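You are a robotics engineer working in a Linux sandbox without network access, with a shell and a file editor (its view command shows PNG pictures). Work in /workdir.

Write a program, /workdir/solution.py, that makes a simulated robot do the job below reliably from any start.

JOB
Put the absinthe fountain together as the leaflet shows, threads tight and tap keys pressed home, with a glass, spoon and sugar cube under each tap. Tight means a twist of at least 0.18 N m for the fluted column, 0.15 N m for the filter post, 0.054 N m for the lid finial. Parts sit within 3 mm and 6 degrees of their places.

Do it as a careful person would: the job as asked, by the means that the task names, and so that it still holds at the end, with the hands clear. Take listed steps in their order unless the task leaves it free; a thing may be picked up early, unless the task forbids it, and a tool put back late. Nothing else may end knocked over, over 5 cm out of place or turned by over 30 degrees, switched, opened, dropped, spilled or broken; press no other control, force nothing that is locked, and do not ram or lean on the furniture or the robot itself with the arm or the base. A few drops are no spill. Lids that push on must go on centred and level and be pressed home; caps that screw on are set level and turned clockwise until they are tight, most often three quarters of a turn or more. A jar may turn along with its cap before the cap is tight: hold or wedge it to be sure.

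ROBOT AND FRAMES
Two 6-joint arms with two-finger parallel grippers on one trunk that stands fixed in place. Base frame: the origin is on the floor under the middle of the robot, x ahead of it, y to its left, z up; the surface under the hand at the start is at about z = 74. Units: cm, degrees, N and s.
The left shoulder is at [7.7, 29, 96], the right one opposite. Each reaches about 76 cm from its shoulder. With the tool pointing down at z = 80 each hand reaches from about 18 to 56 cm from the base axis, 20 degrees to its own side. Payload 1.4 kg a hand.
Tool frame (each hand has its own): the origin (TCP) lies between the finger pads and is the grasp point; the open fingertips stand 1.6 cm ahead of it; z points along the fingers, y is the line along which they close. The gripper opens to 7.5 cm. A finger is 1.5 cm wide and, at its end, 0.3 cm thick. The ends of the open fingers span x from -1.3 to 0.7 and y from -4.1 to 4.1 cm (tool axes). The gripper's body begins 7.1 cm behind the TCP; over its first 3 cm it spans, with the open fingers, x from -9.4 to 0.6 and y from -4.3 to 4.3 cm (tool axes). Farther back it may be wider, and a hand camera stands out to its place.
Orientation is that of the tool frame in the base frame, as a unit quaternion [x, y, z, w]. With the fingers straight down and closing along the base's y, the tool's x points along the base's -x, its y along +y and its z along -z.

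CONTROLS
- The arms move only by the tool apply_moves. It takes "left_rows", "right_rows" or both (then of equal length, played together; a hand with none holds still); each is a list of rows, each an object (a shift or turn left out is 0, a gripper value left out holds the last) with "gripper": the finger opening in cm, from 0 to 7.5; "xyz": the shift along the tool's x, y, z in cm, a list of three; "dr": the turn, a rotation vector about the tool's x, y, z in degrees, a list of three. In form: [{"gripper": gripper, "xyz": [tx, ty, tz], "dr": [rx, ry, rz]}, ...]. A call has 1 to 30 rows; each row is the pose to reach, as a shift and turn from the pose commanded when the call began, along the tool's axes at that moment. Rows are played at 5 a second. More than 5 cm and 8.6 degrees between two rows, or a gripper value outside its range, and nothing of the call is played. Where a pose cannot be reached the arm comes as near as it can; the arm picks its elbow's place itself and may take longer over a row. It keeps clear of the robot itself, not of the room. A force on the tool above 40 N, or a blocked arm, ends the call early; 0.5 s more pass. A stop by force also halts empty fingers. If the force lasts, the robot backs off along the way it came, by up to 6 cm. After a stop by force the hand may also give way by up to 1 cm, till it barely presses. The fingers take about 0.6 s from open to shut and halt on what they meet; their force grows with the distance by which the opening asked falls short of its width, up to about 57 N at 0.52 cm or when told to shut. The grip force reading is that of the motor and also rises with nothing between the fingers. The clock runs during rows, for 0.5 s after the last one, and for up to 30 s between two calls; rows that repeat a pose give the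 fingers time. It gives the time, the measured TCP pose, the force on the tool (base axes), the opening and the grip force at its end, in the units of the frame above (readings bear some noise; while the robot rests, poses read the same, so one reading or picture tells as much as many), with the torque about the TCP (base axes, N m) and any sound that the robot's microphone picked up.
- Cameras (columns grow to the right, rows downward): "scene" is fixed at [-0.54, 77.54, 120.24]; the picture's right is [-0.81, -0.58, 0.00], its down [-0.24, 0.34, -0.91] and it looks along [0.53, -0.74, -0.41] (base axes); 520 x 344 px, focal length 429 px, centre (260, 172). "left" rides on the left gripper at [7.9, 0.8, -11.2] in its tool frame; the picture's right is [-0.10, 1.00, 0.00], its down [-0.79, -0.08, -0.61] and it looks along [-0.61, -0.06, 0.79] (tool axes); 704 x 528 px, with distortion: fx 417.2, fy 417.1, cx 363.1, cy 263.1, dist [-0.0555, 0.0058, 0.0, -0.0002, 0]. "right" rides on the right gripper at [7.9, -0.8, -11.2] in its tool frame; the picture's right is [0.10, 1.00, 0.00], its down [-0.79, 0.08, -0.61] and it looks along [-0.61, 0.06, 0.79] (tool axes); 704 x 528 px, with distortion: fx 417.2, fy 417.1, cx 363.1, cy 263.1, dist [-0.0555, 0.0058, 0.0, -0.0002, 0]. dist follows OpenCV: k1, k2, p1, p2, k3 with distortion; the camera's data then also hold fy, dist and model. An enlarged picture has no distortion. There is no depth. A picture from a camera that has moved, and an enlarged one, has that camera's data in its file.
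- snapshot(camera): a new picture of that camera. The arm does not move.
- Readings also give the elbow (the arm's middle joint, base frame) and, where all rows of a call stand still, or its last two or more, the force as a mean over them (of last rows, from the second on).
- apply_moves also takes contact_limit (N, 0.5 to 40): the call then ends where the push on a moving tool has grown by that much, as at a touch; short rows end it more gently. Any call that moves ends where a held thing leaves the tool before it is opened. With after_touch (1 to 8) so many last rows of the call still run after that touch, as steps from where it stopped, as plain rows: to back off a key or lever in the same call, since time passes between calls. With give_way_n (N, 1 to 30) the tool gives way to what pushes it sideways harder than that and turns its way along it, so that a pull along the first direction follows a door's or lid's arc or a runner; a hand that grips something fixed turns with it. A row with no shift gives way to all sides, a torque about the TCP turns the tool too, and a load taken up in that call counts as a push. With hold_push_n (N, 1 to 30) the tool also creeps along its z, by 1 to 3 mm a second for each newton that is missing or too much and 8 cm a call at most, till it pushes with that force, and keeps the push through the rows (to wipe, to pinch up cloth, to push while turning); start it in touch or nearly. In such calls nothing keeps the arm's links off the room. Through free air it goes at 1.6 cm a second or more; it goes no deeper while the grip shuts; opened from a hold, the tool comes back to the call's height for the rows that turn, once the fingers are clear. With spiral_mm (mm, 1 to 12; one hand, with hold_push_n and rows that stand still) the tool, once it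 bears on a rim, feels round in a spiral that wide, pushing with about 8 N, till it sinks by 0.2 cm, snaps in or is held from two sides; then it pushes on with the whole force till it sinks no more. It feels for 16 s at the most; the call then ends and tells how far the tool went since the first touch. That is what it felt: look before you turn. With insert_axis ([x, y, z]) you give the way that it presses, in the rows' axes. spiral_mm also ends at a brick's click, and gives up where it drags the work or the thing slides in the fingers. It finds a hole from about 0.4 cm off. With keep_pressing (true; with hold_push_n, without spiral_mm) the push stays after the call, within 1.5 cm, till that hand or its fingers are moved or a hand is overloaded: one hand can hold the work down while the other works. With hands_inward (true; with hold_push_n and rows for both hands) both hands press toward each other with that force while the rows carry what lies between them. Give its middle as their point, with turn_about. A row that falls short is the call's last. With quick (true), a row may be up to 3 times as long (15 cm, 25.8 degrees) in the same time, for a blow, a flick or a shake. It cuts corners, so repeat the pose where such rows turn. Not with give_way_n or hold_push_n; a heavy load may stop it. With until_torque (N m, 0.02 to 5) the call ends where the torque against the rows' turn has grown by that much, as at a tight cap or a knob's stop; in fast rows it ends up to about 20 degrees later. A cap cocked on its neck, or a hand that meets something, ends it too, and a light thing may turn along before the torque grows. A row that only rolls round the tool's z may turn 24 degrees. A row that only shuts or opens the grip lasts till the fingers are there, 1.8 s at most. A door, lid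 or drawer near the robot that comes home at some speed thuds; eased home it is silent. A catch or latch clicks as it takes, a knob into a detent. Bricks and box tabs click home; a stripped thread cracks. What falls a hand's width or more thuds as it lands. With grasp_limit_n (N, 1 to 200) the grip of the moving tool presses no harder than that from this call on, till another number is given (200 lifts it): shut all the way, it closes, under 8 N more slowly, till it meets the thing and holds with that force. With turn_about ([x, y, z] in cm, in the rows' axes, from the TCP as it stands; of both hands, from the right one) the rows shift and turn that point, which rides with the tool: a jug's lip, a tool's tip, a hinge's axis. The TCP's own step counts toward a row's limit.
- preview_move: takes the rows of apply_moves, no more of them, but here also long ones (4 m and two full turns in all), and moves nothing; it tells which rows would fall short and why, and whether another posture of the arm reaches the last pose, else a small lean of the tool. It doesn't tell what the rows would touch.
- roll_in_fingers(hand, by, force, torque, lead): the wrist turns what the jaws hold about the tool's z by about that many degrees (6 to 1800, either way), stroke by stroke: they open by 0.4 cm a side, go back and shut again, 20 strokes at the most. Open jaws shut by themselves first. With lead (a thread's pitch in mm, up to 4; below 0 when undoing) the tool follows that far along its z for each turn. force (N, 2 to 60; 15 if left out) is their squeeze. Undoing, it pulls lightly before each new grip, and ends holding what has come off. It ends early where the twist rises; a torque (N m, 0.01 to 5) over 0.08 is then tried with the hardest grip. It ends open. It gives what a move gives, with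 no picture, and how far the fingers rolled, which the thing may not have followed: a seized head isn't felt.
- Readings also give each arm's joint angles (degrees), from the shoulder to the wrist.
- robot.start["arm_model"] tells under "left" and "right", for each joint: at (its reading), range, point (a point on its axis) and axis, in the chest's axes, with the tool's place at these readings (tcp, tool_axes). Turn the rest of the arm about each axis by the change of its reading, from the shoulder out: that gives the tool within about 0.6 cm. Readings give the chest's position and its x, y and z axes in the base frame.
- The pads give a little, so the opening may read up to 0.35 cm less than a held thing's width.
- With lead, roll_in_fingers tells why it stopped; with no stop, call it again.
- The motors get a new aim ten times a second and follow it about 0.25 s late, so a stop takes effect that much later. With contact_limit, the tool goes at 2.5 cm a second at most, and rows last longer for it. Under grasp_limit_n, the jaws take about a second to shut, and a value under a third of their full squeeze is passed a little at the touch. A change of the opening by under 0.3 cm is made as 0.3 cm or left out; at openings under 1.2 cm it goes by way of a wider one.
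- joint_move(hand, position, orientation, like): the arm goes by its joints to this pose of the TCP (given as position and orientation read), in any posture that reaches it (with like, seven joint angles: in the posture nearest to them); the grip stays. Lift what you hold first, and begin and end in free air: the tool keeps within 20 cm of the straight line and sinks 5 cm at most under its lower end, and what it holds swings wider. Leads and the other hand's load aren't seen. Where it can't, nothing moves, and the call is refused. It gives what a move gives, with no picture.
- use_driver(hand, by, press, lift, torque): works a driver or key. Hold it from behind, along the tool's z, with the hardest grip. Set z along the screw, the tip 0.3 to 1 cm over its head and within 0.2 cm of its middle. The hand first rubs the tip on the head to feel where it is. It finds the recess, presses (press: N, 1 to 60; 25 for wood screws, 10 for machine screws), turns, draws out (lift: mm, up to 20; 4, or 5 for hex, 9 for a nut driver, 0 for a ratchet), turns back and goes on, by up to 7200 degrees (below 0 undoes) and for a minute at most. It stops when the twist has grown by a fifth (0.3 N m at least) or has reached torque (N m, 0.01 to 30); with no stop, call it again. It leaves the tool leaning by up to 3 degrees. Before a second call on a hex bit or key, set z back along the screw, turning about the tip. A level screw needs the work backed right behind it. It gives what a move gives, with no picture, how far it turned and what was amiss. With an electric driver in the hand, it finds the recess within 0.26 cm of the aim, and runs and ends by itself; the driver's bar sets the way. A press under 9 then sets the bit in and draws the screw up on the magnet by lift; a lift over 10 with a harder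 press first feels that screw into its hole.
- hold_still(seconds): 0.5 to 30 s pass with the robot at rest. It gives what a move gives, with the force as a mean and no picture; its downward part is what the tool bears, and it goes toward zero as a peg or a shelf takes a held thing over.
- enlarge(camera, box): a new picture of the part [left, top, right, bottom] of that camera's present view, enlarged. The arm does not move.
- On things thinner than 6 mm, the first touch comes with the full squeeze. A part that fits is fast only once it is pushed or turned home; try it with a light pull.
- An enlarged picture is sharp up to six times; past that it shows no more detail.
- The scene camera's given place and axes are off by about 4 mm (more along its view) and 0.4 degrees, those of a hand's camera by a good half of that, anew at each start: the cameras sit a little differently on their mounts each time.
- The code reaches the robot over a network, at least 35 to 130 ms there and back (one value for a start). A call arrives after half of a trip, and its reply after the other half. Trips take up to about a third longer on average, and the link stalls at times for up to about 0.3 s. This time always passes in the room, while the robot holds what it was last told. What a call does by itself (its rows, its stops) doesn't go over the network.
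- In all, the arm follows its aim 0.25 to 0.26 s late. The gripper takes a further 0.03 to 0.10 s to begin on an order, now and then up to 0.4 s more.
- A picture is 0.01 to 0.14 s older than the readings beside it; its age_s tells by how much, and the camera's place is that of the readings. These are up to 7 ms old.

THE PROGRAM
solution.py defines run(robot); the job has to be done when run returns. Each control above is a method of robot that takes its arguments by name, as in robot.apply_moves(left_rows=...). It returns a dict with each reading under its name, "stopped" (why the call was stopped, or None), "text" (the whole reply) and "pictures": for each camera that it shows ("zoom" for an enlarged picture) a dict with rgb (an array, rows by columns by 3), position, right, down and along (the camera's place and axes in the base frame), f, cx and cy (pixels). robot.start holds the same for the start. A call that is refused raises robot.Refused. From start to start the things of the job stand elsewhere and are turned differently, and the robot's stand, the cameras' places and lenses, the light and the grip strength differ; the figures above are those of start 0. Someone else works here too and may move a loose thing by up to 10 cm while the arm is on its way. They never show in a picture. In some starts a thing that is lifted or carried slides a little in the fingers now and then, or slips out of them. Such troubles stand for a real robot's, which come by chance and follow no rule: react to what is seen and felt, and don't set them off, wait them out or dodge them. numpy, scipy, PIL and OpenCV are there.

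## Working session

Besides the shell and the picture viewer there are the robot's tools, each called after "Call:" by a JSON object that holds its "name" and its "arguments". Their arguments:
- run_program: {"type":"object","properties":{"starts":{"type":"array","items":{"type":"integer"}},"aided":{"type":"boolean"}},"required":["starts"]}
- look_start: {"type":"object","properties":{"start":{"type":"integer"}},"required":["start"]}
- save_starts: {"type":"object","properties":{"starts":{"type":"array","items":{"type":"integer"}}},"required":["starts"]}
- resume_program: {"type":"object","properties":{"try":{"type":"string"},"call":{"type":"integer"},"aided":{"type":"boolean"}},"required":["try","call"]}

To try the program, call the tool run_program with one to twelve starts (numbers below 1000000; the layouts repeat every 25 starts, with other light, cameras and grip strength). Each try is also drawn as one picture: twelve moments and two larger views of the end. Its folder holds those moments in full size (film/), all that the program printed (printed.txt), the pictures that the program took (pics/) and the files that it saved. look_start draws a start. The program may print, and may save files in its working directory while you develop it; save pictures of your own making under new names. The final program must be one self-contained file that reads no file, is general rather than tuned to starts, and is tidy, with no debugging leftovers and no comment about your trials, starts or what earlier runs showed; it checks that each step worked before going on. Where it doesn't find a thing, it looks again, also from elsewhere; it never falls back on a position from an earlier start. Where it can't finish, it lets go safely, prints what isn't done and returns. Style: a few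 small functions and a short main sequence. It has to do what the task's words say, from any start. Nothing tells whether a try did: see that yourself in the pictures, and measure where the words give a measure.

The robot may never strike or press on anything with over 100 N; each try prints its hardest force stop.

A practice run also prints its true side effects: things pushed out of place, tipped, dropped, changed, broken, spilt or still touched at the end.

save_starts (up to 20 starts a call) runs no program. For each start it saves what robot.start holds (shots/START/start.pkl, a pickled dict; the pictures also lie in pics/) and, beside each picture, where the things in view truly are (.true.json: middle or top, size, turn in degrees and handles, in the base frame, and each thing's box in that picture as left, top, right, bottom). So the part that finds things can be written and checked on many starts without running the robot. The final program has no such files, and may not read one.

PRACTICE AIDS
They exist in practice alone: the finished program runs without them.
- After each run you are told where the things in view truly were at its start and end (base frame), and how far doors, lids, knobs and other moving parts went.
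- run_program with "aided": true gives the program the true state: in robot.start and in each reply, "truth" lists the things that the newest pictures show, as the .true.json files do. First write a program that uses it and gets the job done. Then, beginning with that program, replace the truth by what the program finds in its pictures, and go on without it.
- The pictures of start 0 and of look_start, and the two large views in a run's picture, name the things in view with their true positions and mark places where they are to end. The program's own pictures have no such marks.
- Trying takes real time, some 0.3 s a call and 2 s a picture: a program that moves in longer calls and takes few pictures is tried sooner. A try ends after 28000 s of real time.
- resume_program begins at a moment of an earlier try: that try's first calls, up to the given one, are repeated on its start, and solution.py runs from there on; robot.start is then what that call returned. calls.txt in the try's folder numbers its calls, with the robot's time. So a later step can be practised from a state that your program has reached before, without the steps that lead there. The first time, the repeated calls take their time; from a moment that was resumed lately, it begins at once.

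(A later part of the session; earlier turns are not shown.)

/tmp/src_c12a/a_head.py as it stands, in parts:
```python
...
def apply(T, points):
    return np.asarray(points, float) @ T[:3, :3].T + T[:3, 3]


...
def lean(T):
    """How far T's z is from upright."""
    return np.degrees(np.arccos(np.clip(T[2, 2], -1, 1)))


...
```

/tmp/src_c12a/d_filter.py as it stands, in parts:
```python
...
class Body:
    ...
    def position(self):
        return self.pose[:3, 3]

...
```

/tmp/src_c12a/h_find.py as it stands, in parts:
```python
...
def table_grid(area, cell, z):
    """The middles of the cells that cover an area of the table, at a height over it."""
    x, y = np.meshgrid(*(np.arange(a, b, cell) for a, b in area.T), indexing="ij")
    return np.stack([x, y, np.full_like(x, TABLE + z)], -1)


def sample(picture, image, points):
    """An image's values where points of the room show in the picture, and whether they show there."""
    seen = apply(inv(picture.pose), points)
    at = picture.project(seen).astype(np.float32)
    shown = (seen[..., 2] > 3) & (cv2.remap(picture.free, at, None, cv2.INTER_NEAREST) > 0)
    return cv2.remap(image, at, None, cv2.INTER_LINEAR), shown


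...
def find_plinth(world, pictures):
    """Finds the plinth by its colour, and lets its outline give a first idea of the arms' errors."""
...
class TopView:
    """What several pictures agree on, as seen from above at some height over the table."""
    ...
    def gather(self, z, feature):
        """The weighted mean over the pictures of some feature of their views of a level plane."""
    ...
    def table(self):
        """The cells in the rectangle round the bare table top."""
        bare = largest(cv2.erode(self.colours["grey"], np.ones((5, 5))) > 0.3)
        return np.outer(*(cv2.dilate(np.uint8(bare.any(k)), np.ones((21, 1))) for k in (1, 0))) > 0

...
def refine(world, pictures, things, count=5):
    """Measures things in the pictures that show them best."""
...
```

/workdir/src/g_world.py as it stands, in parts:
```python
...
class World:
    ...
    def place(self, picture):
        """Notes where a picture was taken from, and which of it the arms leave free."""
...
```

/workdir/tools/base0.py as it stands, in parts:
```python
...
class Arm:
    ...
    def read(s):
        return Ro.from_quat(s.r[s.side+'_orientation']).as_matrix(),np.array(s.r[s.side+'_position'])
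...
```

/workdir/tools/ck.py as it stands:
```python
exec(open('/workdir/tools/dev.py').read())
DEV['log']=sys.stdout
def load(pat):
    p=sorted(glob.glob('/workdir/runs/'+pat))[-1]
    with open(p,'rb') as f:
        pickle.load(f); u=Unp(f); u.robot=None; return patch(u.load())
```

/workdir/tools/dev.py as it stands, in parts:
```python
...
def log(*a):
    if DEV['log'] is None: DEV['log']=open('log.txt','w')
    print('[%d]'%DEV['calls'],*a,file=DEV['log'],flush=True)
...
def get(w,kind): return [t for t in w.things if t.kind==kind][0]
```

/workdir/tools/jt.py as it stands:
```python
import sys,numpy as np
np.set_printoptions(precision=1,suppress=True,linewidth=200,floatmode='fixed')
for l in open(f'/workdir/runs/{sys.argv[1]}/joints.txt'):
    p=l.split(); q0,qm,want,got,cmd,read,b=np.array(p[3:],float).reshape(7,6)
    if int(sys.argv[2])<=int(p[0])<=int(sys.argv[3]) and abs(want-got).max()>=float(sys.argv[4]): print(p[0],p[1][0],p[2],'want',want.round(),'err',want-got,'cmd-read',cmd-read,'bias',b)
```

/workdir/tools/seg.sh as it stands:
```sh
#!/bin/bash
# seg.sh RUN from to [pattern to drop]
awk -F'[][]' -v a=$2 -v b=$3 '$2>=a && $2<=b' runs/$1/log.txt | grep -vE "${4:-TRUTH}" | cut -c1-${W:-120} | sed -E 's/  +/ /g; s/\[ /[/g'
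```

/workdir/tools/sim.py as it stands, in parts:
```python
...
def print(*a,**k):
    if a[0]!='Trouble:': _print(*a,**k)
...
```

```bash
cd /workdir; ls runs/046_start53 | head -50 | tr '\n' ' '; ls runs/046_start53/film; cat tools/mont.py; cat src/e_vision.py; sed -n 1,12p runs/046_start53/calls.txt
```

```text
again_1070.pkl again_1121.pkl again_1157.pkl again_1214.pkl again_1248.pkl again_1294.pkl again_1352.pkl again_1383.pkl again_1434.pkl again_1488.pkl again_1526.pkl again_1581.pkl again_1639.pkl again_1671.pkl again_1724.pkl again_1764.pkl again_1815.pkl again_1861.pkl again_1891.pkl again_1943.pkl again_1995.pkl again_371.pkl again_620.pkl again_673.pkl again_725.pkl again_757.pkl again_816.pkl again_862.pkl again_915.pkl again_966.pkl again_998.pkl calls.txt ck_bowl_332.pkl ck_column_122.pkl ck_columndone_182.pkl ck_crosspiece_261.pkl ck_foot_82.pkl ck_gasket_296.pkl ck_knop_216.pkl ck_lid_590.pkl ck_post_397.pkl ck_post_453.pkl ck_postdone_559.pkl ck_stock_51.pkl film film.png first.pkl joints.txt log.txt ov 00_0s.png
01_79s.png
02_198s.png
03_409s.png
04_783s.png
05_1084s.png
06_1492s.png
07_2065s.png
08_2823s.png
09_3297s.png
10_3866s.png
11_4386s.png
import sys, cv2, numpy as np
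# usage: mont.py out cols scale files...
out, cols, sc = sys.argv[1], int(sys.argv[2]), float(sys.argv[3])
ims=[]
for f in sys.argv[4:]:
    im=cv2.imread(f)
    im=cv2.resize(im,None,fx=sc,fy=sc,interpolation=cv2.INTER_CUBIC if sc>1 else cv2.INTER_AREA)
    cv2.putText(im,f.split('/')[-1][:-4],(3,12),0,0.4,(0,255,255),1)
    ims.append(im)
h=max(i.shape[0] for i in ims); w=max(i.shape[1] for i in ims)
rows=(len(ims)+cols-1)//cols
M=np.zeros((rows*h,cols*w,3),np.uint8)
for k,i in enumerate(ims):
    M[k//cols*h:k//cols*h+i.shape[0],k%cols*w:k%cols*w+i.shape[1]]=i
cv2.imwrite(out,M)


# ---------------------------------------------------------------- fitting models to pictures

class Picture:
    """A picture with its lens; camera is the body that took it."""

    def __init__(self, data, camera):
        self.rgb, self.camera, self.f = data["rgb"], camera, data["f"]
        self.centre, self.warp = np.array([data["cx"], data["cy"]]) - 0.5, data.get("dist", (0, 0))[:2]
        self.size, self.slopes = np.array(self.rgb.shape[1::-1]), None

    def project(self, points):
        """Pixels of points given in the camera's axes."""
        xy = points[..., :2] / np.maximum(points[..., 2:], 0.01)
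        r2 = np.minimum((xy * xy).sum(-1, keepdims=True), 2)
        return xy * (1 + self.warp[0] * r2 + self.warp[1] * r2 * r2) * self.f + self.centre

    def rays(self, pixels):
        seen = xy = (np.asarray(pixels, float) - self.centre) / self.f
        for _ in range(5):
            r2 = (xy * xy).sum(-1, keepdims=True)
            xy = seen / (1 + self.warp[0] * r2 + self.warp[1] * r2 * r2)
        return np.concatenate([xy, np.ones_like(xy[..., :1])], -1)

    def inside(self, pixels, margin=3):
        return ((pixels > margin) & (pixels < self.size - 1 - margin)).all(-1)

    def find_slopes(self, image=None, blur=0.9):
        image = np.log(self.rgb + np.float32(25)) if image is None else image
        image = cv2.GaussianBlur(image, (0, 0), blur)
        self.slopes = [cv2.Sobel(image, cv2.CV_32F, *d) for d in ((1, 0), (0, 1))]
        self.grain = 0.02 + 2 * np.median(np.hypot(*[s[::4, ::4] for s in self.slopes]))

    def edge_strength(self, pixels, normals, offsets):
        """For each pixel and offset along its normal: how clear an edge runs across, from 0 to 1."""
        if self.slopes is None:
            self.find_slopes()
        across, lengthwise = 0, 0
        nx, ny = normals.astype(np.float32).T[:, :, None, None]
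        for shift in (-1.5, 0, 1.5):
            at = ((pixels + shift * normals[:, ::-1] * (1, -1))[:, None] + normals[:, None] * offsets[:, None])
            gx, gy = (np.atleast_3d(cv2.remap(s, at.astype(np.float32), None, cv2.INTER_LINEAR)) for s in self.slopes)
            across, lengthwise = across + gx * nx + gy * ny, lengthwise + gy * nx - gx * ny
        across, lengthwise = (np.sqrt((x * x).mean(-1)) / 3 for x in (across, lengthwise))
        return np.maximum(across - lengthwise, 0) / (across + self.grain), across


def visible_edges(picture, shape, T, blockers):
    """The shape's edges at T (camera axes): pixels, normals, and how a twist moves them across."""
    points, runs = shape.edges(inv(T)[:3, 3])
    seen = apply(T, points)
    keep = picture.inside(picture.project(seen)) & (seen[:, 2] > 3)
    for other, there in blockers:
        back = inv(there)
        keep[keep] = ~other.hides(apply(back, seen[keep]), back[:3, 3])
    points, runs, seen = points[keep], runs[keep], seen[keep]
    pixels = picture.project(seen)
    slopes = np.stack([picture.project(seen + 0.01 * axis) - pixels for axis in T[:3, :3].T], -1) / 0.01
    normals = unit(np.einsum("nij,nj->ni", slopes, runs))[:, ::-1] * (1, -1)
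    shifts = np.einsum("ni,nij->nj", normals, slopes)
    return pixels, normals, np.c_[np.radians(np.cross(points, shifts)), shifts]


def best_twist(table, offsets, J, start, cov):
    """Searches the likely twists for the one that lays most model edges on picture edges."""
    values, vectors = np.linalg.eigh(cov)
    root = vectors * np.sqrt(np.maximum(values, 1e-12))
    rows, pitch = np.arange(len(J)), offsets[1] - offsets[0]
    best = np.linalg.solve(root, start)[None]
    reach = np.sqrt(((J @ root) ** 2).sum(1).mean())
    for width, count in ((1.2, 700), (0.45, 300), (0.2, 200), (0.08, 150)):
        soft = cv2.GaussianBlur(table, (0, 1), max(0.6, 0.15 * width * reach / pitch))
        tries = np.r_[best, best[RNG.integers(len(best), size=count)] + width * RNG.normal(size=(count, 6))]
        columns = np.clip(((tries @ root.T - start) @ J.T - offsets[0]) / pitch + 0.5, 0, len(offsets) - 1)
        gain = (soft[rows, columns.astype(int)].mean(1) - soft.mean()) * np.exp(-0.02 * (tries ** 2).sum(1))
        best = tries[np.argsort(-gain)[:4]]
    return root @ best[0]


class Fit:
    """Fits a shape that is expected at T (camera axes), with covariance cov of its twist.

    score is the share of its edges that the picture bears out, least that share in the worst level direction.
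    """

    def __init__(self, picture, shape, T, cov, blockers=(), rounds=3):
        self.pose, self.twist, self.score, self.least = T, np.zeros(6), 0.0, 0.0
        depth = max(apply(T, shape.middle)[2], 5)
        tight = max(0.6, 0.018 * picture.f / depth)
        prior = np.linalg.inv(cov + 1e-8 * np.eye(6))
        for step in range(rounds):
            pixels, normals, J = visible_edges(picture, shape, self.pose, blockers)
            if len(J) < 12:
                self.score = 0.0
                return
            doubt = np.sqrt(((J @ cov) * J).sum(1).mean())
            reach = 5 * tight + min(110, 3.5 * doubt * (1, 0.15, 0)[min(step, 2)])
            offsets = np.linspace(-reach, reach, 2 * int(min(reach / 0.7, 45)) + 1)
            table, raw = picture.edge_strength(pixels, normals, offsets)
            start = self.twist
            if step < 2 and doubt > tight * (1, 6)[step]:
                self.twist = best_twist(table, offsets, J, start, cov if step == 0 else cov * 0.03 + np.outer(start, start))
            self.settle(table, raw, offsets, J, start, prior, tight)
            self.pose = T @ twist(self.twist)
        floor = np.diag(np.square([0.25, 0.25, 0.25, 0, 0, 0]))
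        sight = unit(inv(self.pose)[:3, 3] - shape.middle)
        floor[3:, 3:] = (0.012 + 0.15 * depth / picture.f) ** 2 * np.eye(3) + (0.008 * depth) ** 2 * np.outer(sight, sight)
        floor = adjoint(pose(shape.middle)) @ floor @ adjoint(pose(shape.middle)).T
        damping = np.linalg.inv(np.eye(6) + self.weight @ floor)
        self.weight, self.pull = damping @ self.weight, damping @ self.pull

    def settle(self, table, raw, offsets, J, start, prior, tight):
        """Draws the model's edges to the nearest clear ridges of the table."""
        left, mid, right = raw[:, :-2], raw[:, 1:-1], raw[:, 2:]
        pitch = offsets[1] - offsets[0]
        ridges = offsets[1:-1] + pitch * np.clip((left - right) / (2 * (left + right - 2 * mid) - 1e-9), -0.5, 0.5)
        clear = table[:, 1:-1] ** 2 * ((mid > left) & (mid >= right))
        for width in max(tight, pitch * 0.6) * np.array([2.5, 1.8, 1.3, 1, 1, 1]):
            share = clear * np.exp(-0.5 * ((ridges - (J @ (self.twist - start))[:, None]) / width) ** 2)
            total = share.sum(1)
            goal = (share * ridges).sum(1) / (total + 1e-9) + J @ start
            trust = total / (total + 0.12)
            weighted = J.T * trust * min(1, 40 / len(J)) / tight ** 2
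            self.weight, self.pull = weighted @ J, weighted @ goal
            self.twist = np.linalg.solve(self.weight + prior, self.pull)
        level = J[:, 3:5]
        self.score = trust.mean()
        self.least = np.linalg.eigvals(np.linalg.solve(level.T @ level + np.eye(2), level.T * trust @ level)).real.min()
1 1.8 s apply_moves
2 3.1 s apply_moves
3 3.9 s apply_moves
4 6.3 s apply_moves
5 7.0 s apply_moves
6 9.0 s apply_moves
7 13.4 s apply_moves
8 13.5 s snapshot
9 15.9 s apply_moves
10 16.0 s snapshot
11 20.0 s apply_moves
12 20.1 s snapshot
```

View /workdir/runs/046_start53/film.png

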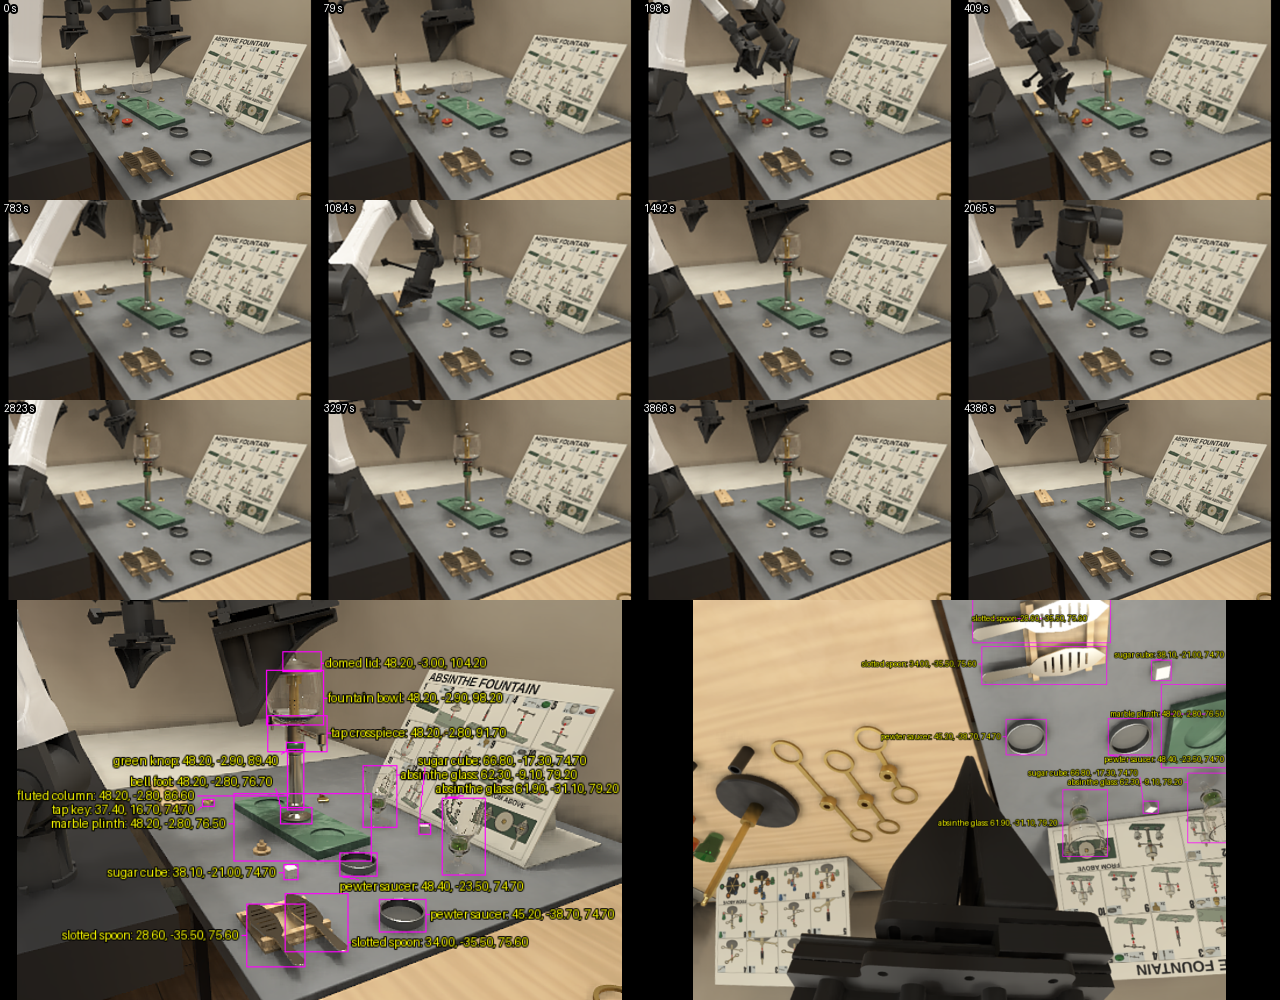

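```bash
cd /workdir; ls runs/046_start53/pics | awk -F_ '$1>=590 && $1<=622' | grep png | tr '\n' ' '; python3 tools/jt.py 046_start53 600 603 0 2>&1 | head -12; python3 - <<'E'
exec(open('/workdir/tools/ck.py').read())
w=load('046_start53/ck_lid*')
for t in w.things: print(t.kind,np.round(t.position,1),round(lean(t.pose)))
E
```

```text
595_zoom.png 596_zoom.png 601_zoom.png 602_zoom.png 615_zoom.png 617_zoom.png 600 r 4 want [49.0 55.0 80.0 53.0 70.0 66.0] err [-0.0  0.2  0.0  0.4 -0.0 -0.3] cmd-read [ 0.0 -0.5 -0.1  0.6 -0.3 -0.2] bias [ 0.0 -0.2  0.1 -0.1 -0.1  0.2]
603 r 40 want [ 31.0   2.0 115.0 -18.0  90.0   1.0] err [-17.1 -45.5  38.0 -81.6  19.7 -64.9] cmd-read [ 0.1  0.0 -0.2  0.0  0.1  0.0] bias [ 0.0 -0.1  0.1  0.1 -0.1  0.1]
plinth [48.6 -3.2 74. ] 0
leaflet [ 70.7 -16.1  74.3] 0
rack [30.4 23.  74. ] 0
spoon [ 28.8 -33.1  75.5] 0
spoon [ 34.2 -33.2  75.5] 0
rest [ 31.7 -32.8  74. ] 0
gasket [48.6 -3.2 93.2] 0
stand [ 37.1 -10.4  74. ] 0
knop [48.5 -3.2 88.6] 1
crosspiece [48.6 -3.2 90.2] 0
post [48.5 -3.2 94.1] 0
bowl [48.5 -3.2 93.7] 0
saucer [ 48.5 -23.9  73.9] 0
saucer [ 45.2 -39.1  73.9] 0
sugar [ 67.  -17.8  73.9] 0
sugar [ 38.3 -21.4  74. ] 0
glass [ 62.  -31.6  73.9] 0
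glass [62.6 -9.6 73.9] 0
finial [23.9  6.2 75.3] 103
key [60.3  7.8 75.2] 114
key [37.1 15.3 75.1] 106
foot [48.5 -3.2 75.7] 0
lid [ 48.5  -3.3 102.2] 1
column [48.5 -3.2 77.8] 0
```

```bash
cd /workdir; cat > tmp/ag.py <<'E'
# ag.py RUN/again_N.pkl [cols scale] : montage of a search's pictures
exec(open('/workdir/tools/ck.py').read())
class U(pickle.Unpickler):
    def persistent_load(s,k): return None if k=='robot' else SHAPES.get(k)
    def find_class(s,m,n): return globals()[n] if n in ('World','Arm','Body','Joints','Filter','Picture','Place','Hold','Hull','Move') else super().find_class(m,n)
def again(p): return U(open('/workdir/runs/'+p,'rb')).load()
if __name__=='__main__':
    w,pics,area,lost=again(sys.argv[1]); cols,sc=int(sys.argv[2]),float(sys.argv[3])
    ims=[cv2.resize(p.rgb[...,::-1],(int(704*sc),int(528*sc)),interpolation=cv2.INTER_AREA) for p in pics]
    while len(ims)%cols: ims.append(ims[0]*0)
    cv2.imwrite('/workdir/tmp/m.png',np.vstack([np.hstack(ims[i:i+cols]) for i in range(0,len(ims),cols)])); print(area,len(pics))
E
python3 tmp/ag.py 046_start53/again_620.pkl 3 0.65
```

```text
[[10.4  -8.97]
 [40.18 20.81]] 5
```

View /workdir/tmp/m.png

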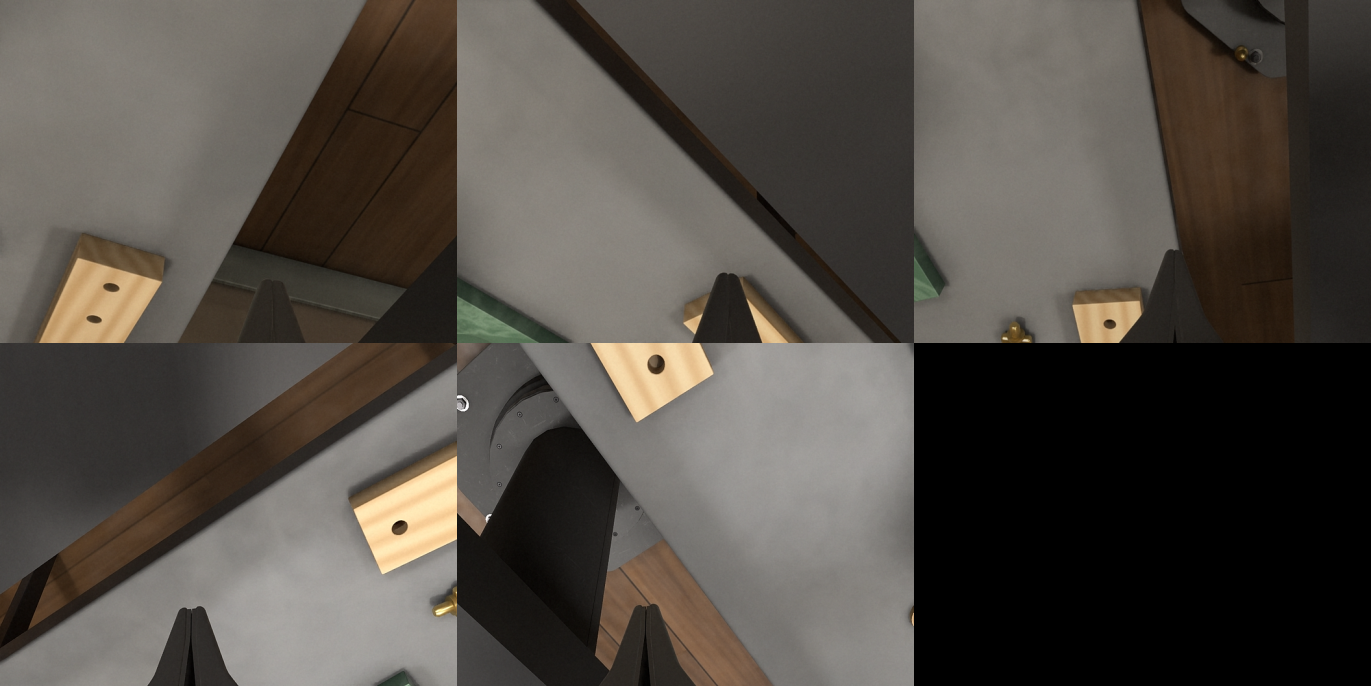

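```bash
cd /workdir; python3 tmp/ag.py 046_start63/again_619.pkl 3 0.5; cp tmp/m.png tmp/a.png; python3 tools/mont.py tmp/b.png 4 0.45 runs/046_start59/ov/{0964,0967,0973,0976,0977,0978,0999,1005}.jpg; python3 -c "
import cv2,numpy as np
a,b=cv2.imread('tmp/a.png'),cv2.imread('tmp/b.png'); w=max(a.shape[1],b.shape[1]); p=lambda x:np.pad(x,((0,0),(0,w-x.shape[1]),(0,0))); cv2.imwrite('tmp/m.png',np.vstack([p(a),p(b)]))"; python3 - <<'E'
exec(open('/workdir/tools/ck.py').read())
w=load('046_start63/ck_stock*')
print([(t.kind,np.round(t.position[:2],1).tolist()) for t in w.things if t.position[0]<36])
E
```

```text
[[ 13.11 -26.89]
 [ 42.89   2.89]] 5
[('spoon', [32.4, -37.0]), ('rest', [35.2, -37.0]), ('crosspiece', [29.5, -9.7]), ('sugar', [31.4, -26.5]), ('key', [31.1, 14.1])]
```

View /workdir/tmp/m.png

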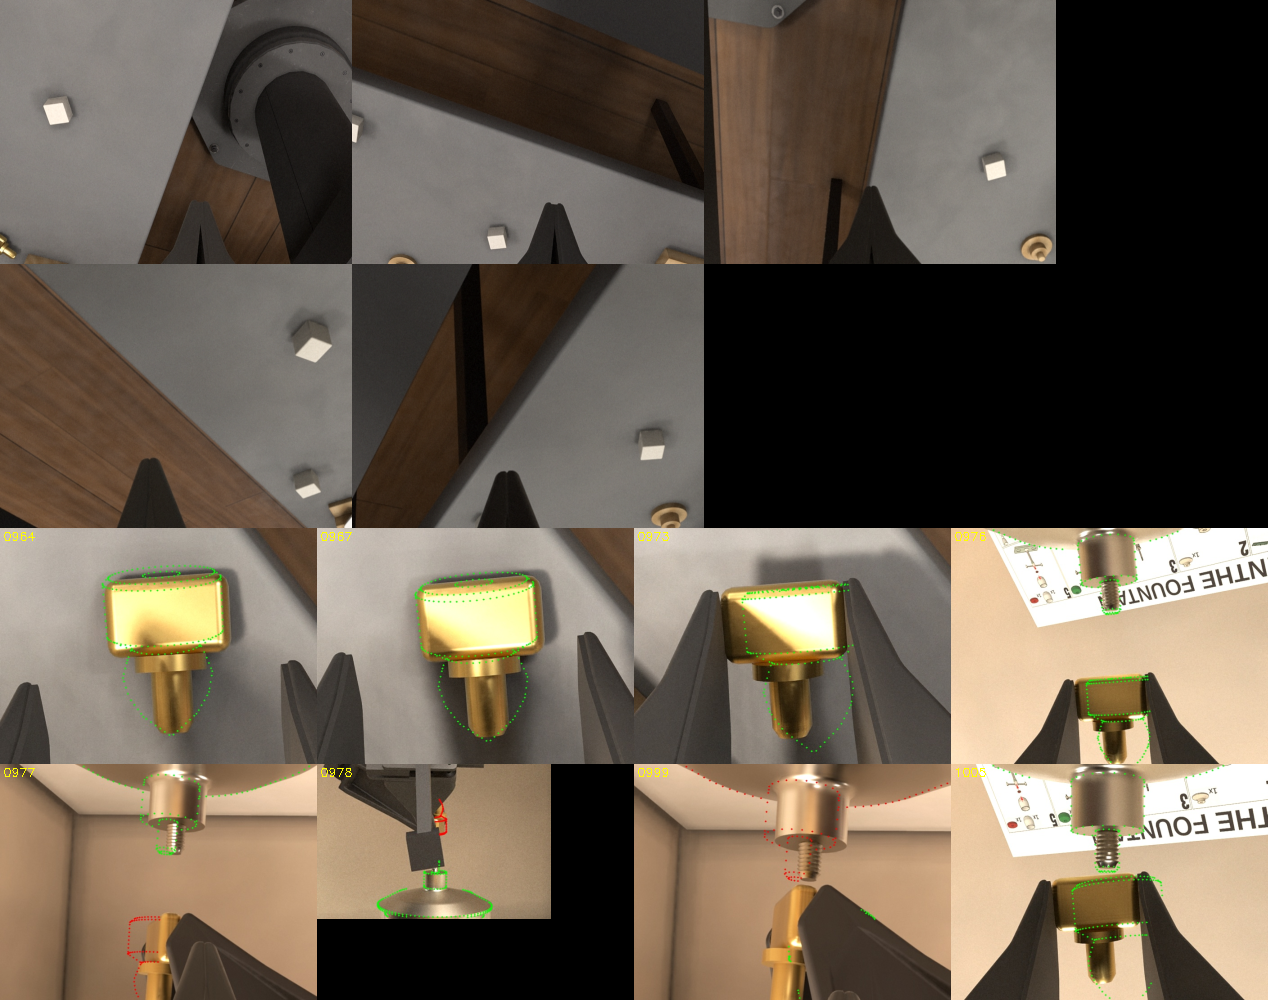

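```bash
cd /workdir; cat tools/restock.py; cat > tmp/edge.py <<'E'
exec(open('/workdir/tools/ck.py').read())
class U(pickle.Unpickler):
    def persistent_load(s,k): return None if k=='robot' else SHAPES.get(k)
    def find_class(s,m,n): return globals()[n] if n in ('World','Arm','Body','Joints','Filter','Picture','Place','Hold','Hull','Move') else super().find_class(m,n)
ims=[]
for run in sys.argv[1:]:
    w,pics=U(open(f'/workdir/runs/{run}/first.pkl','rb')).load()
    for p in pics: w.place(p)
    pl=w.plinth=find_plinth(w,pics); w.things.append(pl); refine(w,pics,[pl],len(pics))
    cells=table_grid(pl.position[:2]+[[-20],[20]],1,0)
    for p in pics: w.place(p)
    for arm in w.arms:
        s=[sample(p,p.rgb,cells) for p in pics if p.camera is arm.camera]
        arm.camera.grey=np.log(np.median(np.concatenate([rgb[sh] for rgb,sh in s]),0)+25).astype(np.float32)
    v=TopView(pics,AREA); t=v.table(); c=v.cells[t]
    im=np.clip(128*np.exp(v.gather(0,lambda x:x)*1.3),0,255).astype(np.uint8)[...,::-1].copy()
    i,j=np.nonzero(t); cv2.rectangle(im,(j.min()+10,i.min()+10),(j.max()-10,i.max()-10),(0,255,0),1)
    w2=load(run+'/ck_stock*'); P=np.concatenate([apply(x.pose,x.shape.cloud) for x in w2.things])
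    print(run,np.round(c.min(0)+2,1),np.round(c.max(0)-2,1),'things',np.round(P.min(0)[:2],1),np.round(P.max(0)[:2],1),flush=True)
    cv2.putText(im,run[-2:],(5,380),0,.7,(0,255,255),2); ims.append(cv2.resize(im[::-1,::-1],None,fx=.62,fy=.62,interpolation=cv2.INTER_AREA))
while len(ims)%4: ims.append(ims[0]*0)
cv2.imwrite('/workdir/tmp/m.png',np.vstack([np.hstack(ims[i:i+4]) for i in range(0,len(ims),4)]))
E
export OMP_NUM_THREADS=1 OPENBLAS_NUM_THREADS=1; time python3 tmp/edge.py $(cd runs; ls -d 046_*)
```

```text
# re-run take_stock on saved first surveys and compare with that run's stock checkpoint
import sys; A=sys.argv[1:]
exec(open('/workdir/tools/ck.py').read())
DEV['log']=open('/dev/null','w'); DEV['save']=False
World.look=lambda *a:None
for r in A:
    u=Unp(open('/workdir/runs/%s/first.pkl'%r,'rb')); u.robot=None; w,pics=u.load(); w.cameras=[]; t0=time.time()
    _take_stock(w,pics); del pics
    try: ref=load(r+'/ck_stock*')
    except IndexError: print(r,'no ref'); continue
    bad=[]
    for t in w.things:
        d=min(norm(t.centre-o.centre)+abs(lean(t.pose)-lean(o.pose))/30 for o in ref.things if o.kind==t.kind)
        if d>.6: bad.append('%s %.1f%s'%(t.kind,d,'?'*int(getattr(t,'doubtful',0))))
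    print(r,'%.0fs'%(time.time()-t0),bad,flush=True)
046_start50 [ 27.6 -38.6] [87.8 53.8] things [ 29.3 -33.2] [93.  45.3]
046_start51 [ 24. -60.] [87.8 53.8] things [ 22.2 -54.1] [84.4 24.7]
046_start52 [ 23.6 -41.8] [87.8 53.8] things [ 25.5 -34.6] [86.2 43.8]
046_start53 [ 15.8 -44.8] [87.8 53.8] things [ 23.5 -43.3] [86.4 34.4]
046_start55 [ 17.2 -46.8] [87.8 47. ] things [ 18.4 -38.4] [80.3 41.8]
046_start56 [ 14. -60.] [87.8 53.8] things [ 15.9 -47.7] [76.4 29.6]
046_start57 [ 14.  -40.8] [87.8 53.8] things [ 14.4 -33. ] [81.4 41.7]
046_start59 [ 29.6 -41.4] [87.8 42.6] things [ 30.6 -35.2] [94.  38.2]
046_start60 [ 15.8 -54.6] [87.8 53.8] things [ 24. -44.] [85.  38.1]
046_start61 [ 29.  -48.4] [87.8 38.8] things [ 30. -45.] [90.6 38.1]
046_start62 [ 16.8 -46.8] [87.8 53.8] things [ 23.7 -31.3] [85.6 46.5]
046_start63 [ 27.8 -57.2] [87.8 53.8] things [ 26.3 -50.8] [92.3 25.2]
real	0m17.790s
user	0m15.036s
sys	0m1.063s
```

View /workdir/tmp/m.png

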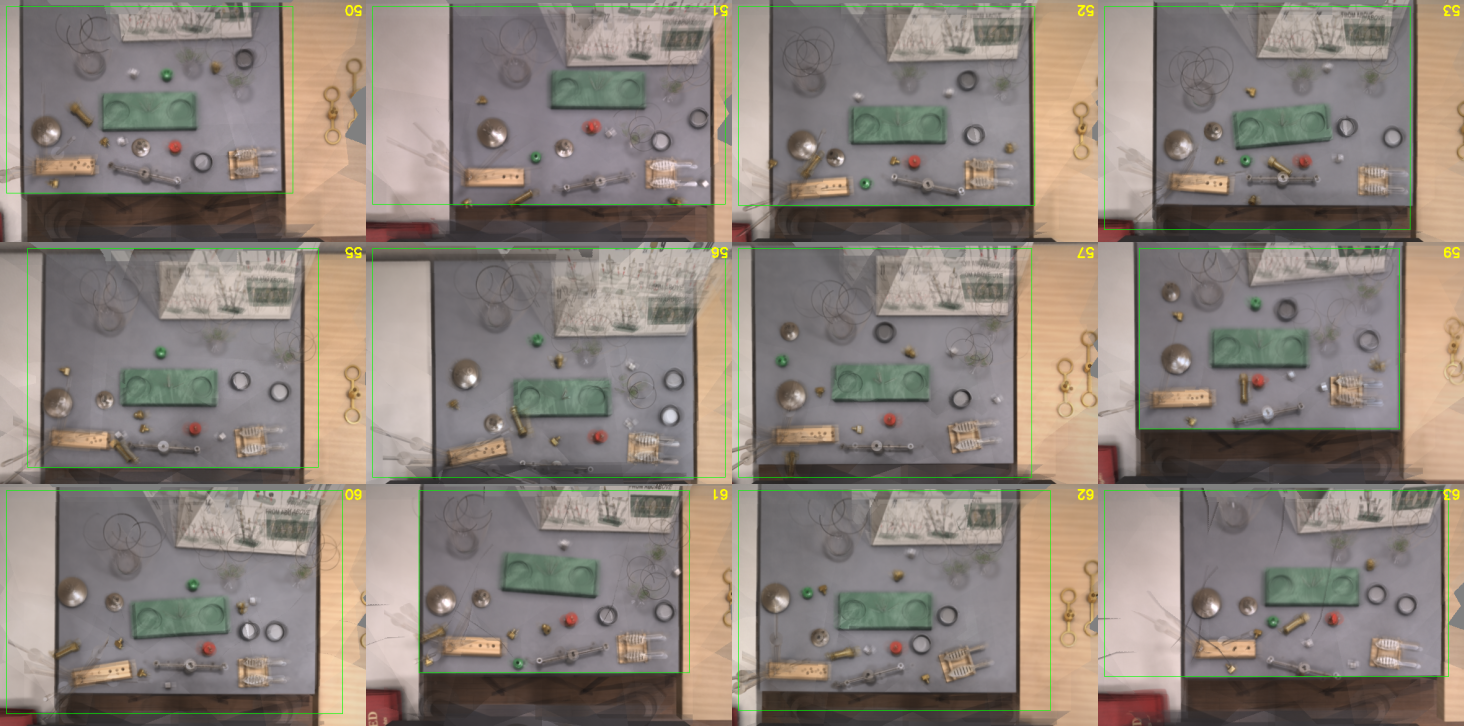

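```bash
cd /workdir; grep -E "next_move|MISHAP|FETCHED|stock" runs/046_start50/log.txt | cut -c1-110 | uniq | awk 'NR<5 || /sugar|spoon/' | head -24; echo; W=125 tools/seg.sh 046_start60 950 1000 "TRUTH|slide|detour|YAW|travel" | head -60
```

```text
[56] stock [('plinth', [53.3, 7.7, 74.0], 0), ('leaflet', [77.0, -4.6, 74.2], 0), ('rack', [35.9, 34.6, 74.0],
[56] CHECKPOINT stock
[56] next_move sugar left fit pitch 46 merit -1.8 to [ 32. -14.  74.]
[76] FETCHED
[1073] next_move spoon right fit pitch 66 merit -2.4 to [53.22 -2.31 86.01]
[1107] next_move spoon left fit pitch 51 merit -0.2 to goal
[1137] next_move spoon right fit pitch 60 merit -1.1 to goal
[1170] next_move FAILED found no way to move the sugar
[1170] MISHAP found no way to move the sugar ['attempt', 'mount', 'mount', 'next_move']
[1173] next_move FAILED found no way to move the sugar
[1173] MISHAP found no way to move the sugar ['attempt', 'mount', 'mount', 'next_move']
[1176] next_move FAILED found no way to move the sugar
[1176] MISHAP found no way to move the sugar ['attempt', 'mount', 'mount', 'next_move']
[1179] next_move FAILED found no way to move the sugar
[1179] MISHAP found no way to move the sugar ['attempt', 'mount', 'mount', 'next_move']
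[1182] next_move FAILED found no way to move the sugar
[1182] MISHAP found no way to move the sugar ['attempt', 'mount', 'mount', 'next_move']
[1185] next_move FAILED found no way to move the sugar
[1185] MISHAP found no way to move the sugar ['attempt', 'mount', 'mount', 'next_move']
[1188] next_move FAILED found no way to move the sugar
[1188] MISHAP found no way to move the sugar ['attempt', 'mount', 'mount', 'next_move']
[1191] next_move FAILED found no way to move the sugar
[1191] MISHAP found no way to move the sugar ['attempt', 'mount', 'mount', 'next_move']
[1194] next_move FAILED found no way to move the sugar

[951] grip right (0, 12) -> 5.80 8.0N
[952] grip right (0,) -> 5.80 7.8N
[954] see right glass 0.59/0.61 n=237 shift [0.01 0.06 0.07] turn 0.5
[954] weight glass 1.21 in hand off [-0.09 0.12 0.18 0.04 -0.04 0.3 ]
[957] see right glass 0.16/0.08 n=241 shift [-0.01 0.01 -0.07] turn 0.1
[959] see right saucer 0.00/0.00 n=0 shift [0. 0. 0.] turn 0.0
[959] see right glass 0.31/0.27 n=87 shift [-0.07 -0.28 0.05] turn 2.6
[960] see left saucer 0.66/0.69 n=121 shift [0.01 -0.1 -0.09] turn 0.1
[960] see left glass 0.41/0.28 n=72 shift [-0.11 -0.41 0.05] turn 1.7
[961] see scene saucer 0.59/0.57 n=119 shift [0.05 -0.02 0.05] turn 0.1
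[961] see scene glass 0.13/0.12 n=118 shift [-0.02 0.01 -0. ] turn 0.1
[967] see right saucer 0.49/0.14 n=18 shift [-0.06 -0.09 -0.09] turn 0.2
[967] see right glass 0.32/0.24 n=82 shift [-0.12 -0.04 -0.02] turn 0.5
[968] see left saucer 0.66/0.57 n=121 shift [-0.02 -0.01 -0.01] turn 0.1
[968] see left glass 0.37/0.21 n=74 shift [0.03 0.01 0.03] turn 0.1
[974] see right saucer 0.49/0.13 n=23 shift [-0.01 -0.03 -0.04] turn 0.1
[974] see right glass 0.31/0.22 n=80 shift [-0.11 -0.07 -0.06] turn 0.3
[975] see left saucer 0.63/0.57 n=121 shift [-0.02 0. 0. ] turn 0.1
[975] see left glass 0.38/0.22 n=74 shift [0.05 0.02 0.06] turn 0.2
[981] see right saucer 0.51/0.16 n=24 shift [-0. -0.02 -0.03] turn 0.1
[981] see right glass 0.28/0.18 n=81 shift [-0.12 -0.05 -0.04] turn 0.2
[982] see left saucer 0.63/0.56 n=121 shift [-0.02 -0. 0.01] turn 0.1
[982] see left glass 0.34/0.21 n=74 shift [0.02 0.02 0.07] turn 0.2
[988] see right saucer 0.52/0.18 n=23 shift [0. -0.03 -0.04] turn 0.1
[988] see right glass 0.32/0.26 n=82 shift [-0.09 -0.04 -0.01] turn 0.1
[989] see left saucer 0.60/0.47 n=121 shift [-0.02 -0.01 0.03] turn 0.1
[989] see left glass 0.37/0.22 n=74 shift [0. 0.03 0.1 ] turn 0.1
[994] align [0.42 -0.3 -0.12 0.13 0.13 0.2 ]
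```

```bash
cd /workdir; for s in 59 51 61; do echo == $s; grep -E "next_move|MISHAP|find_again|seek|is_there|heard|YAW.*plinth" runs/046_start$s/log.txt | grep -vE "blocked|rolled|finial|snap" | cut -c1-150 | awk '/MISHAP|seek|find_again|heard|is_there|YAW/{if(p)print p; p=""; print; next}{p=$0}' | head -42; done
```

```text
== 59
[1] YAW {'plinth': -91.0}
[49] seek spoon [30.4 12.4 74. ] 0.30 20
[49] seek stand [44.2  4.2 74. ] 0.35 20
[49] seek glass [ 69.8  -29.8   73.92] 0.28 20
[49] seek key [65.97 31.2  75.01] 0.34 20
[49] seek key [ 51.45 -33.8   75.01] 0.24 20
[55] is_there spoon False [30.4 12.4 74. ]
[67] seek spoon [31.19 12.74 74.  ] 0.18 5
[72] is_there spoon False [31.19 12.74 74.  ]
[72] seek spoon [28.19 12.54 74.  ] 0.16 5
[76] is_there spoon False [28.19 12.54 74.  ]
[76] seek spoon [31.39 23.74 74.  ] 0.12 5
[81] is_there spoon False [31.39 23.74 74.  ]
[121] seek spoon [ 38.6 -24.2  75.5] 0.54 19
[125] is_there spoon True [ 38.35 -24.2   75.67]
[125] find_again spoon at [ 38.35 -24.2   75.67] lean 1
[130] is_there glass True [ 69.62 -29.19  73.92]
[134] is_there key True [65.87 31.06 75.1 ]
[140] is_there key False [ 51.41 -33.76  74.87]
[152] seek key [ 49.68 -34.81  75.01] 0.27 5
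[158] is_there key True [ 49.63 -34.87  74.92]
[158] find_again key at [ 49.63 -34.87  74.92] lean 101
[273] next_move column left fit pitch 46 merit -0.1 to goal
[293] MISHAP the fountain has been moved ['attempt', 'mount', 'mount', 'carry', 'deliver', 'insert', 'align']
[309] seek plinth [54.85  3.76 74.  ] 0.42 5
[309] is_there plinth False [54.64  3.59 74.12]
[327] seek plinth [55.   3.8 74. ] 0.42 9
[327] is_there plinth False [54.68  3.42 74.1 ]
[327] seek plinth [34.6 25.8 74. ] 0.28 9
[327] is_there plinth False [34.6 25.8 74. ]
[327] seek plinth [22.8 19.6 74. ] 0.29 9
[327] is_there plinth False [22.8 19.6 74. ]
[347] seek plinth [54.8  4.  74. ] 0.39 10
[347] is_there plinth False [54.58  3.59 74.09]
[347] seek plinth [22.8 19.4 74. ] 0.38 10
[347] is_there plinth False [22.75 19.22 74.  ]
[347] seek plinth [34.6 26.6 74. ] 0.17 10
[347] is_there plinth False [34.6 26.6 74. ]
[347] find_again FAILED can't find the plinth
[362] seek plinth [54.63  4.03 74.  ] 0.66 5
[362] is_there plinth False [54.77  3.46 74.01]
[362] seek plinth [34.43 25.03 74.  ] 0.25 5
== 51
[1] YAW {'plinth': -91.0}
[49] seek key [22.75 22.48 75.01] 0.35 20
[49] seek key [56.08 19.65 75.01] 0.30 20
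[55] is_there key True [22.58 22.3  75.02]
[60] is_there key True [55.9  19.67 74.99]
[185] next_move knop right fit pitch 55 merit -0.2 to goal
[189] MISHAP the knop is not where it should be ['attempt', 'mount', 'mount', 'carry', 'pick', 'pick', 'reach_for', 'confirm']
[207] seek knop [40.95  6.61 74.  ] 0.45 5
[213] is_there knop True [40.87  6.61 74.01]
[213] find_again knop at [40.87  6.61 74.01] lean 1
[382] next_move post right fit pitch 46 merit -1.0 to goal
[532] YAW {'plinth': -90.0}
[823] next_move key left grab pitch 60 merit -4.1 to [39.28  3.25 75.01]
[836] MISHAP missed the key ['attempt', 'mount', 'mount', 'carry', 'pick', 'pick']
[856] seek key [57.29 18.69 75.01] 0.55 5
[862] is_there key True [56.86 18.73 75.  ]
[862] find_again key at [56.86 18.73 75.  ] lean 103
[862] next_move key left grab pitch 55 merit -3.3 to [39.28 -2.75 75.01]
[873] MISHAP a thing slipped from the fingers ['attempt', 'mount', 'mount', 'carry', 'pick', 'pick', 'glide', 'glide', 'slide', 'follow_s', 'follow', 
[893] seek key [57.15 17.97 75.01] 0.54 5
[899] is_there key True [57.15 18.29 74.99]
[899] find_again key at [57.15 18.29 74.99] lean 103
[899] next_move key left grab pitch 55 merit -3.0 to [33.28 -0.75 75.01]
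[933] seek key [33.06 -0.77 75.01] 0.50 5
[939] is_there key True [32.99 -0.76 75.01]
[939] find_again key at [32.99 -0.76 75.01] lean 103
[1029] next_move saucer right fit pitch 40 merit -1.8 to goal
[1046] MISHAP a thing slipped from the fingers ['attempt', 'mount', 'mount', 'carry', 'deliver', 'insert', 'stage', 'approach', 'travel', 'follow_s', 
[1065] seek saucer [ 50.87 -51.17  74.  ] 0.66 5
[1069] is_there saucer True [ 51.05 -51.24  74.  ]
[1069] find_again saucer at [ 51.05 -51.24  74.  ] lean 0
== 61
[1] YAW {'plinth': -94.0}
[49] seek key [34.05 36.52 75.01] 0.28 20
[55] is_there key True [34.16 36.62 75.04]
[56] next_move post left move pitch 26 merit -3.2 to [38. -6. 74.]
[60] MISHAP the post is not where it should be ['attempt', 'fetch', 'carry', 'pick', 'pick', 'reach_for', 'confirm']
[76] seek post [41.21 36.71 75.43] 0.51 5
[80] is_there post True [41.03 36.51 75.21]
[80] find_again post at [41.03 36.51 75.21] lean 89
[80] next_move sugar right grab pitch 44 merit -5.2 to [48. 10. 74.]
[116] seek sugar [48.24 10.04 74.  ] 0.64 5
[122] is_there sugar True [48.31 10.04 73.97]
[122] find_again sugar at [48.31 10.04 73.97] lean 0
[649] next_move lid left fit pitch 36 merit -1.0 to goal
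[663] MISHAP a thing slipped from the fingers ['attempt', 'mount', 'mount', 'carry', 'pick', 'pick', 'glide', 'glide', 'slide', 'follow_s', 'follow', 
[683] seek lid [52.23 32.07 74.  ] 0.58 5
[687] is_there lid True [52.14 31.95 74.05]
[687] find_again lid at [52.14 31.95 74.05] lean 0
[687] next_move lid left fit pitch 36 merit -0.9 to goal
[905] YAW {'plinth': -95.0, 'lid': -46.0, 'column': -137.0}
[964] next_move key left grab pitch 60 merit -4.0 to [37.25  0.72 75.01]
[1001] seek key [37.2   1.2  75.01] 0.52 5
[1007] is_there key True [37.3   1.31 75.06]
[1007] find_again key at [37.3   1.31 75.06] lean 104
[1064] next_move key left grab pitch 60 merit -3.9 to [ 32.   -13.45  75.01]
[1103] seek key [ 32.16 -13.42  75.01] 0.57 5
[1109] is_there key True [ 32.12 -13.46  75.06]
[1109] find_again key at [ 32.12 -13.46  75.06] lean 103
```

```bash
cd /workdir; W=125 tools/seg.sh 046_start59 286 420 "TRUTH|slide|detour|YAW|seek" | grep -vE "n=0 " | awk '!/see (left|right) plinth/ || NR<14' | head -50; python3 tools/mont.py tmp/m.png 4 0.48 runs/046_start60/ov/{0954,0957,0959,0960,0961,0988,0989}.jpg runs/046_start59/ov/0{287,288,289,290,291}.jpg 2>&1 | tail -1; ls runs/046_start59/ov/ | awk '$1+0>280 && $1+0<296 && /jpg/' | tr '\n' ' '
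```

```text
[287] see left column 0.60/0.45 n=183 shift [-0.07 0.1 -0.09] turn 0.9
[287] weight column 2.17 in hand off [-0.21 0.67 0.1 -0.09 0.14 0.15]
[288] travel left to [54.17 4.18 91.72] miss [-0.05 0.23 -0.1 ] 0.4deg
[289] see left plinth 0.00/0.00 n=7 shift [0. 0. 0.] turn 0.0
[289] see left column 0.78/0.68 n=45 shift [-0. 0.01 -0.01] turn 0.3
[290] see right plinth 0.36/0.34 n=89 shift [0.01 0. -0.01] turn 0.1
[290] see right column 0.69/0.71 n=51 shift [0.14 0.38 0.02] turn 2.1
[291] see scene plinth 0.43/0.39 n=164 shift [-0. 0. 0.15] turn 0.2
[291] see scene column 0.30/0.17 n=92 shift [0.05 -0.17 0.23] turn 0.5
[292] see scene plinth 0.47/0.42 n=283 shift [-0. 0.01 0.06] turn 0.1
[293] see right plinth 0.27/0.19 n=260 shift [-0.01 0. 0.08] turn 0.0
[293] align FAILED the fountain has been moved
[293] carry FAILED the fountain has been moved
[293] MISHAP the fountain has been moved ['attempt', 'mount', 'mount', 'carry', 'deliver', 'insert', 'align']
[294] see scene plinth 0.47/0.41 n=282 shift [-0. 0.01 0.09] turn 0.1
[297] travel left to [24. 42. 103.] miss [0.07 0.03 -0.01] 0.5deg
[299] travel right to [24. -42. 103.] miss [-0.02 0. 0.08] 0.3deg
[300] travel right to [47.63 -20.02 98.35] miss [0.18 -0.26 0.01] 0.2deg
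[302] travel right to [41.73 -17.35 98.35] miss [0. 0.04 0.03] 0.3deg
[304] travel right to [32.94 -7.98 98.35] miss [-0.11 -0.09 -0.06] 0.4deg
[306] travel right to [30.66 -1.92 98.35] miss [0.07 0.02 -0.02] 0.3deg
[308] travel right to [23.89 4.53 103.49] miss [-0.01 -0.05 0.03] 0.2deg
[309] is_there plinth False [54.64 3.59 74.12]
[310] travel right to [43.81 -4.7 98.73] miss [0.14 0.14 -0.12] 0.2deg
[312] travel right to [25.97 5.22 99.26] miss [0.23 -0.21 -0.08] 0.4deg
[314] travel right to [19.03 -3.22 99.97] miss [-0.02 0.07 0.04] 0.3deg
[316] travel right to [35.73 -11.78 106.28] miss [-0.07 -0.08 0.08] 0.1deg
[318] travel right to [43.12 -27.34 100.26] miss [-0.21 0.05 -0.14] 0.6deg
[319] travel FAILED a place is out of reach
[320] travel right to [43.63 -28.91 100.08] miss [0.03 0.09 -0.15] 0.3deg
[322] travel right to [35.17 -27.03 100.41] miss [0.04 0. -0.08] 0.1deg
[324] travel right to [20.92 -34.59 99.93] miss [0.05 0.02 0.04] 0.4deg
[326] travel right to [33.83 -40.79 100.02] miss [0.12 -0.1 -0.08] 0.2deg
[327] is_there plinth False [54.68 3.42 74.1 ]
[327] is_there plinth False [34.6 25.8 74. ]
[327] is_there plinth False [22.8 19.6 74. ]
[328] travel right to [43.83 -4.15 99.89] miss [-0.02 0.15 0.05] 0.5deg
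[330] travel right to [23.58 5.88 99.74] miss [0.03 -0.16 -0.1 ] 0.2deg
[332] travel right to [22.04 -2.47 100.15] miss [-0.26 -0.14 -0.05] 0.4deg
[334] travel right to [35.97 -10.19 105.51] miss [-0.05 0.05 -0.09] 0.4deg
[336] travel right to [43.03 -28.68 100.31] miss [0.01 -0.07 -0.17] 0.4deg
[338] travel right to [47.5 -25.99 104.24] miss [0.12 -0.08 -0.02] 0.2deg
[340] travel right to [42.44 -26.14 99.49] miss [0.09 -0.1 -0.06] 0.3deg
[342] travel right to [35.55 -26.84 98.89] miss [-0.14 0.08 -0. ] 0.3deg
[344] travel right to [18.39 -33.64 100.4 ] miss [-0.02 -0.07 -0.01] 0.1deg
[346] travel right to [30.97 -41.35 100.27] miss [0.12 -0.04 -0.16] 0.4deg
[347] is_there plinth False [54.58 3.59 74.09]
[347] is_there plinth False [22.75 19.22 74. ]
[347] is_there plinth False [34.6 26.6 74. ]
[347] find_again FAILED can't find the plinth

0287.jpg 0289.jpg 0290.jpg 0291.jpg 0292.jpg 0293.jpg 0294.jpg 0295.jpg 
```

```bash
cd /workdir; python3 tools/mont.py tmp/m.png 4 0.48 runs/046_start60/ov/{0954,0957,0959,0960,0961,0988,0989}.jpg runs/046_start59/ov/0{290,292,293}.jpg;  W=125 tools/seg.sh 046_start60 994 1112 "TRUTH|slide|detour|YAW|travel|see " | head -30
```

```text
[994] align [0.42 -0.3 -0.12 0.13 0.13 0.2 ]
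[1006] perch glass False [0.24 -0.36 1.57]
[1043] align [0.12 0.02 0.29 -0.03 0.1 -0.02]
[1055] perch glass False [0.1 -0.34 1.32]
[1063] align [0.09 -0.16 0.08 0.03 0. -0.09]
[1075] perch glass False [0.04 -0.11 1.23]
[1083] align [-0.05 0.08 0.21 -0.02 -0.01 0.07]
[1095] perch glass False [0.11 -0.22 1.29]
[1096] carry FAILED the glass does not go in
[1096] MISHAP the glass does not go in ['attempt', 'mount', 'mount', 'carry', 'deliver', 'insert']
[1106] grip right (6.78,) -> 6.79 0.1N
[1109] next_move glass left fit pitch 26 merit -0.0 to goal
```

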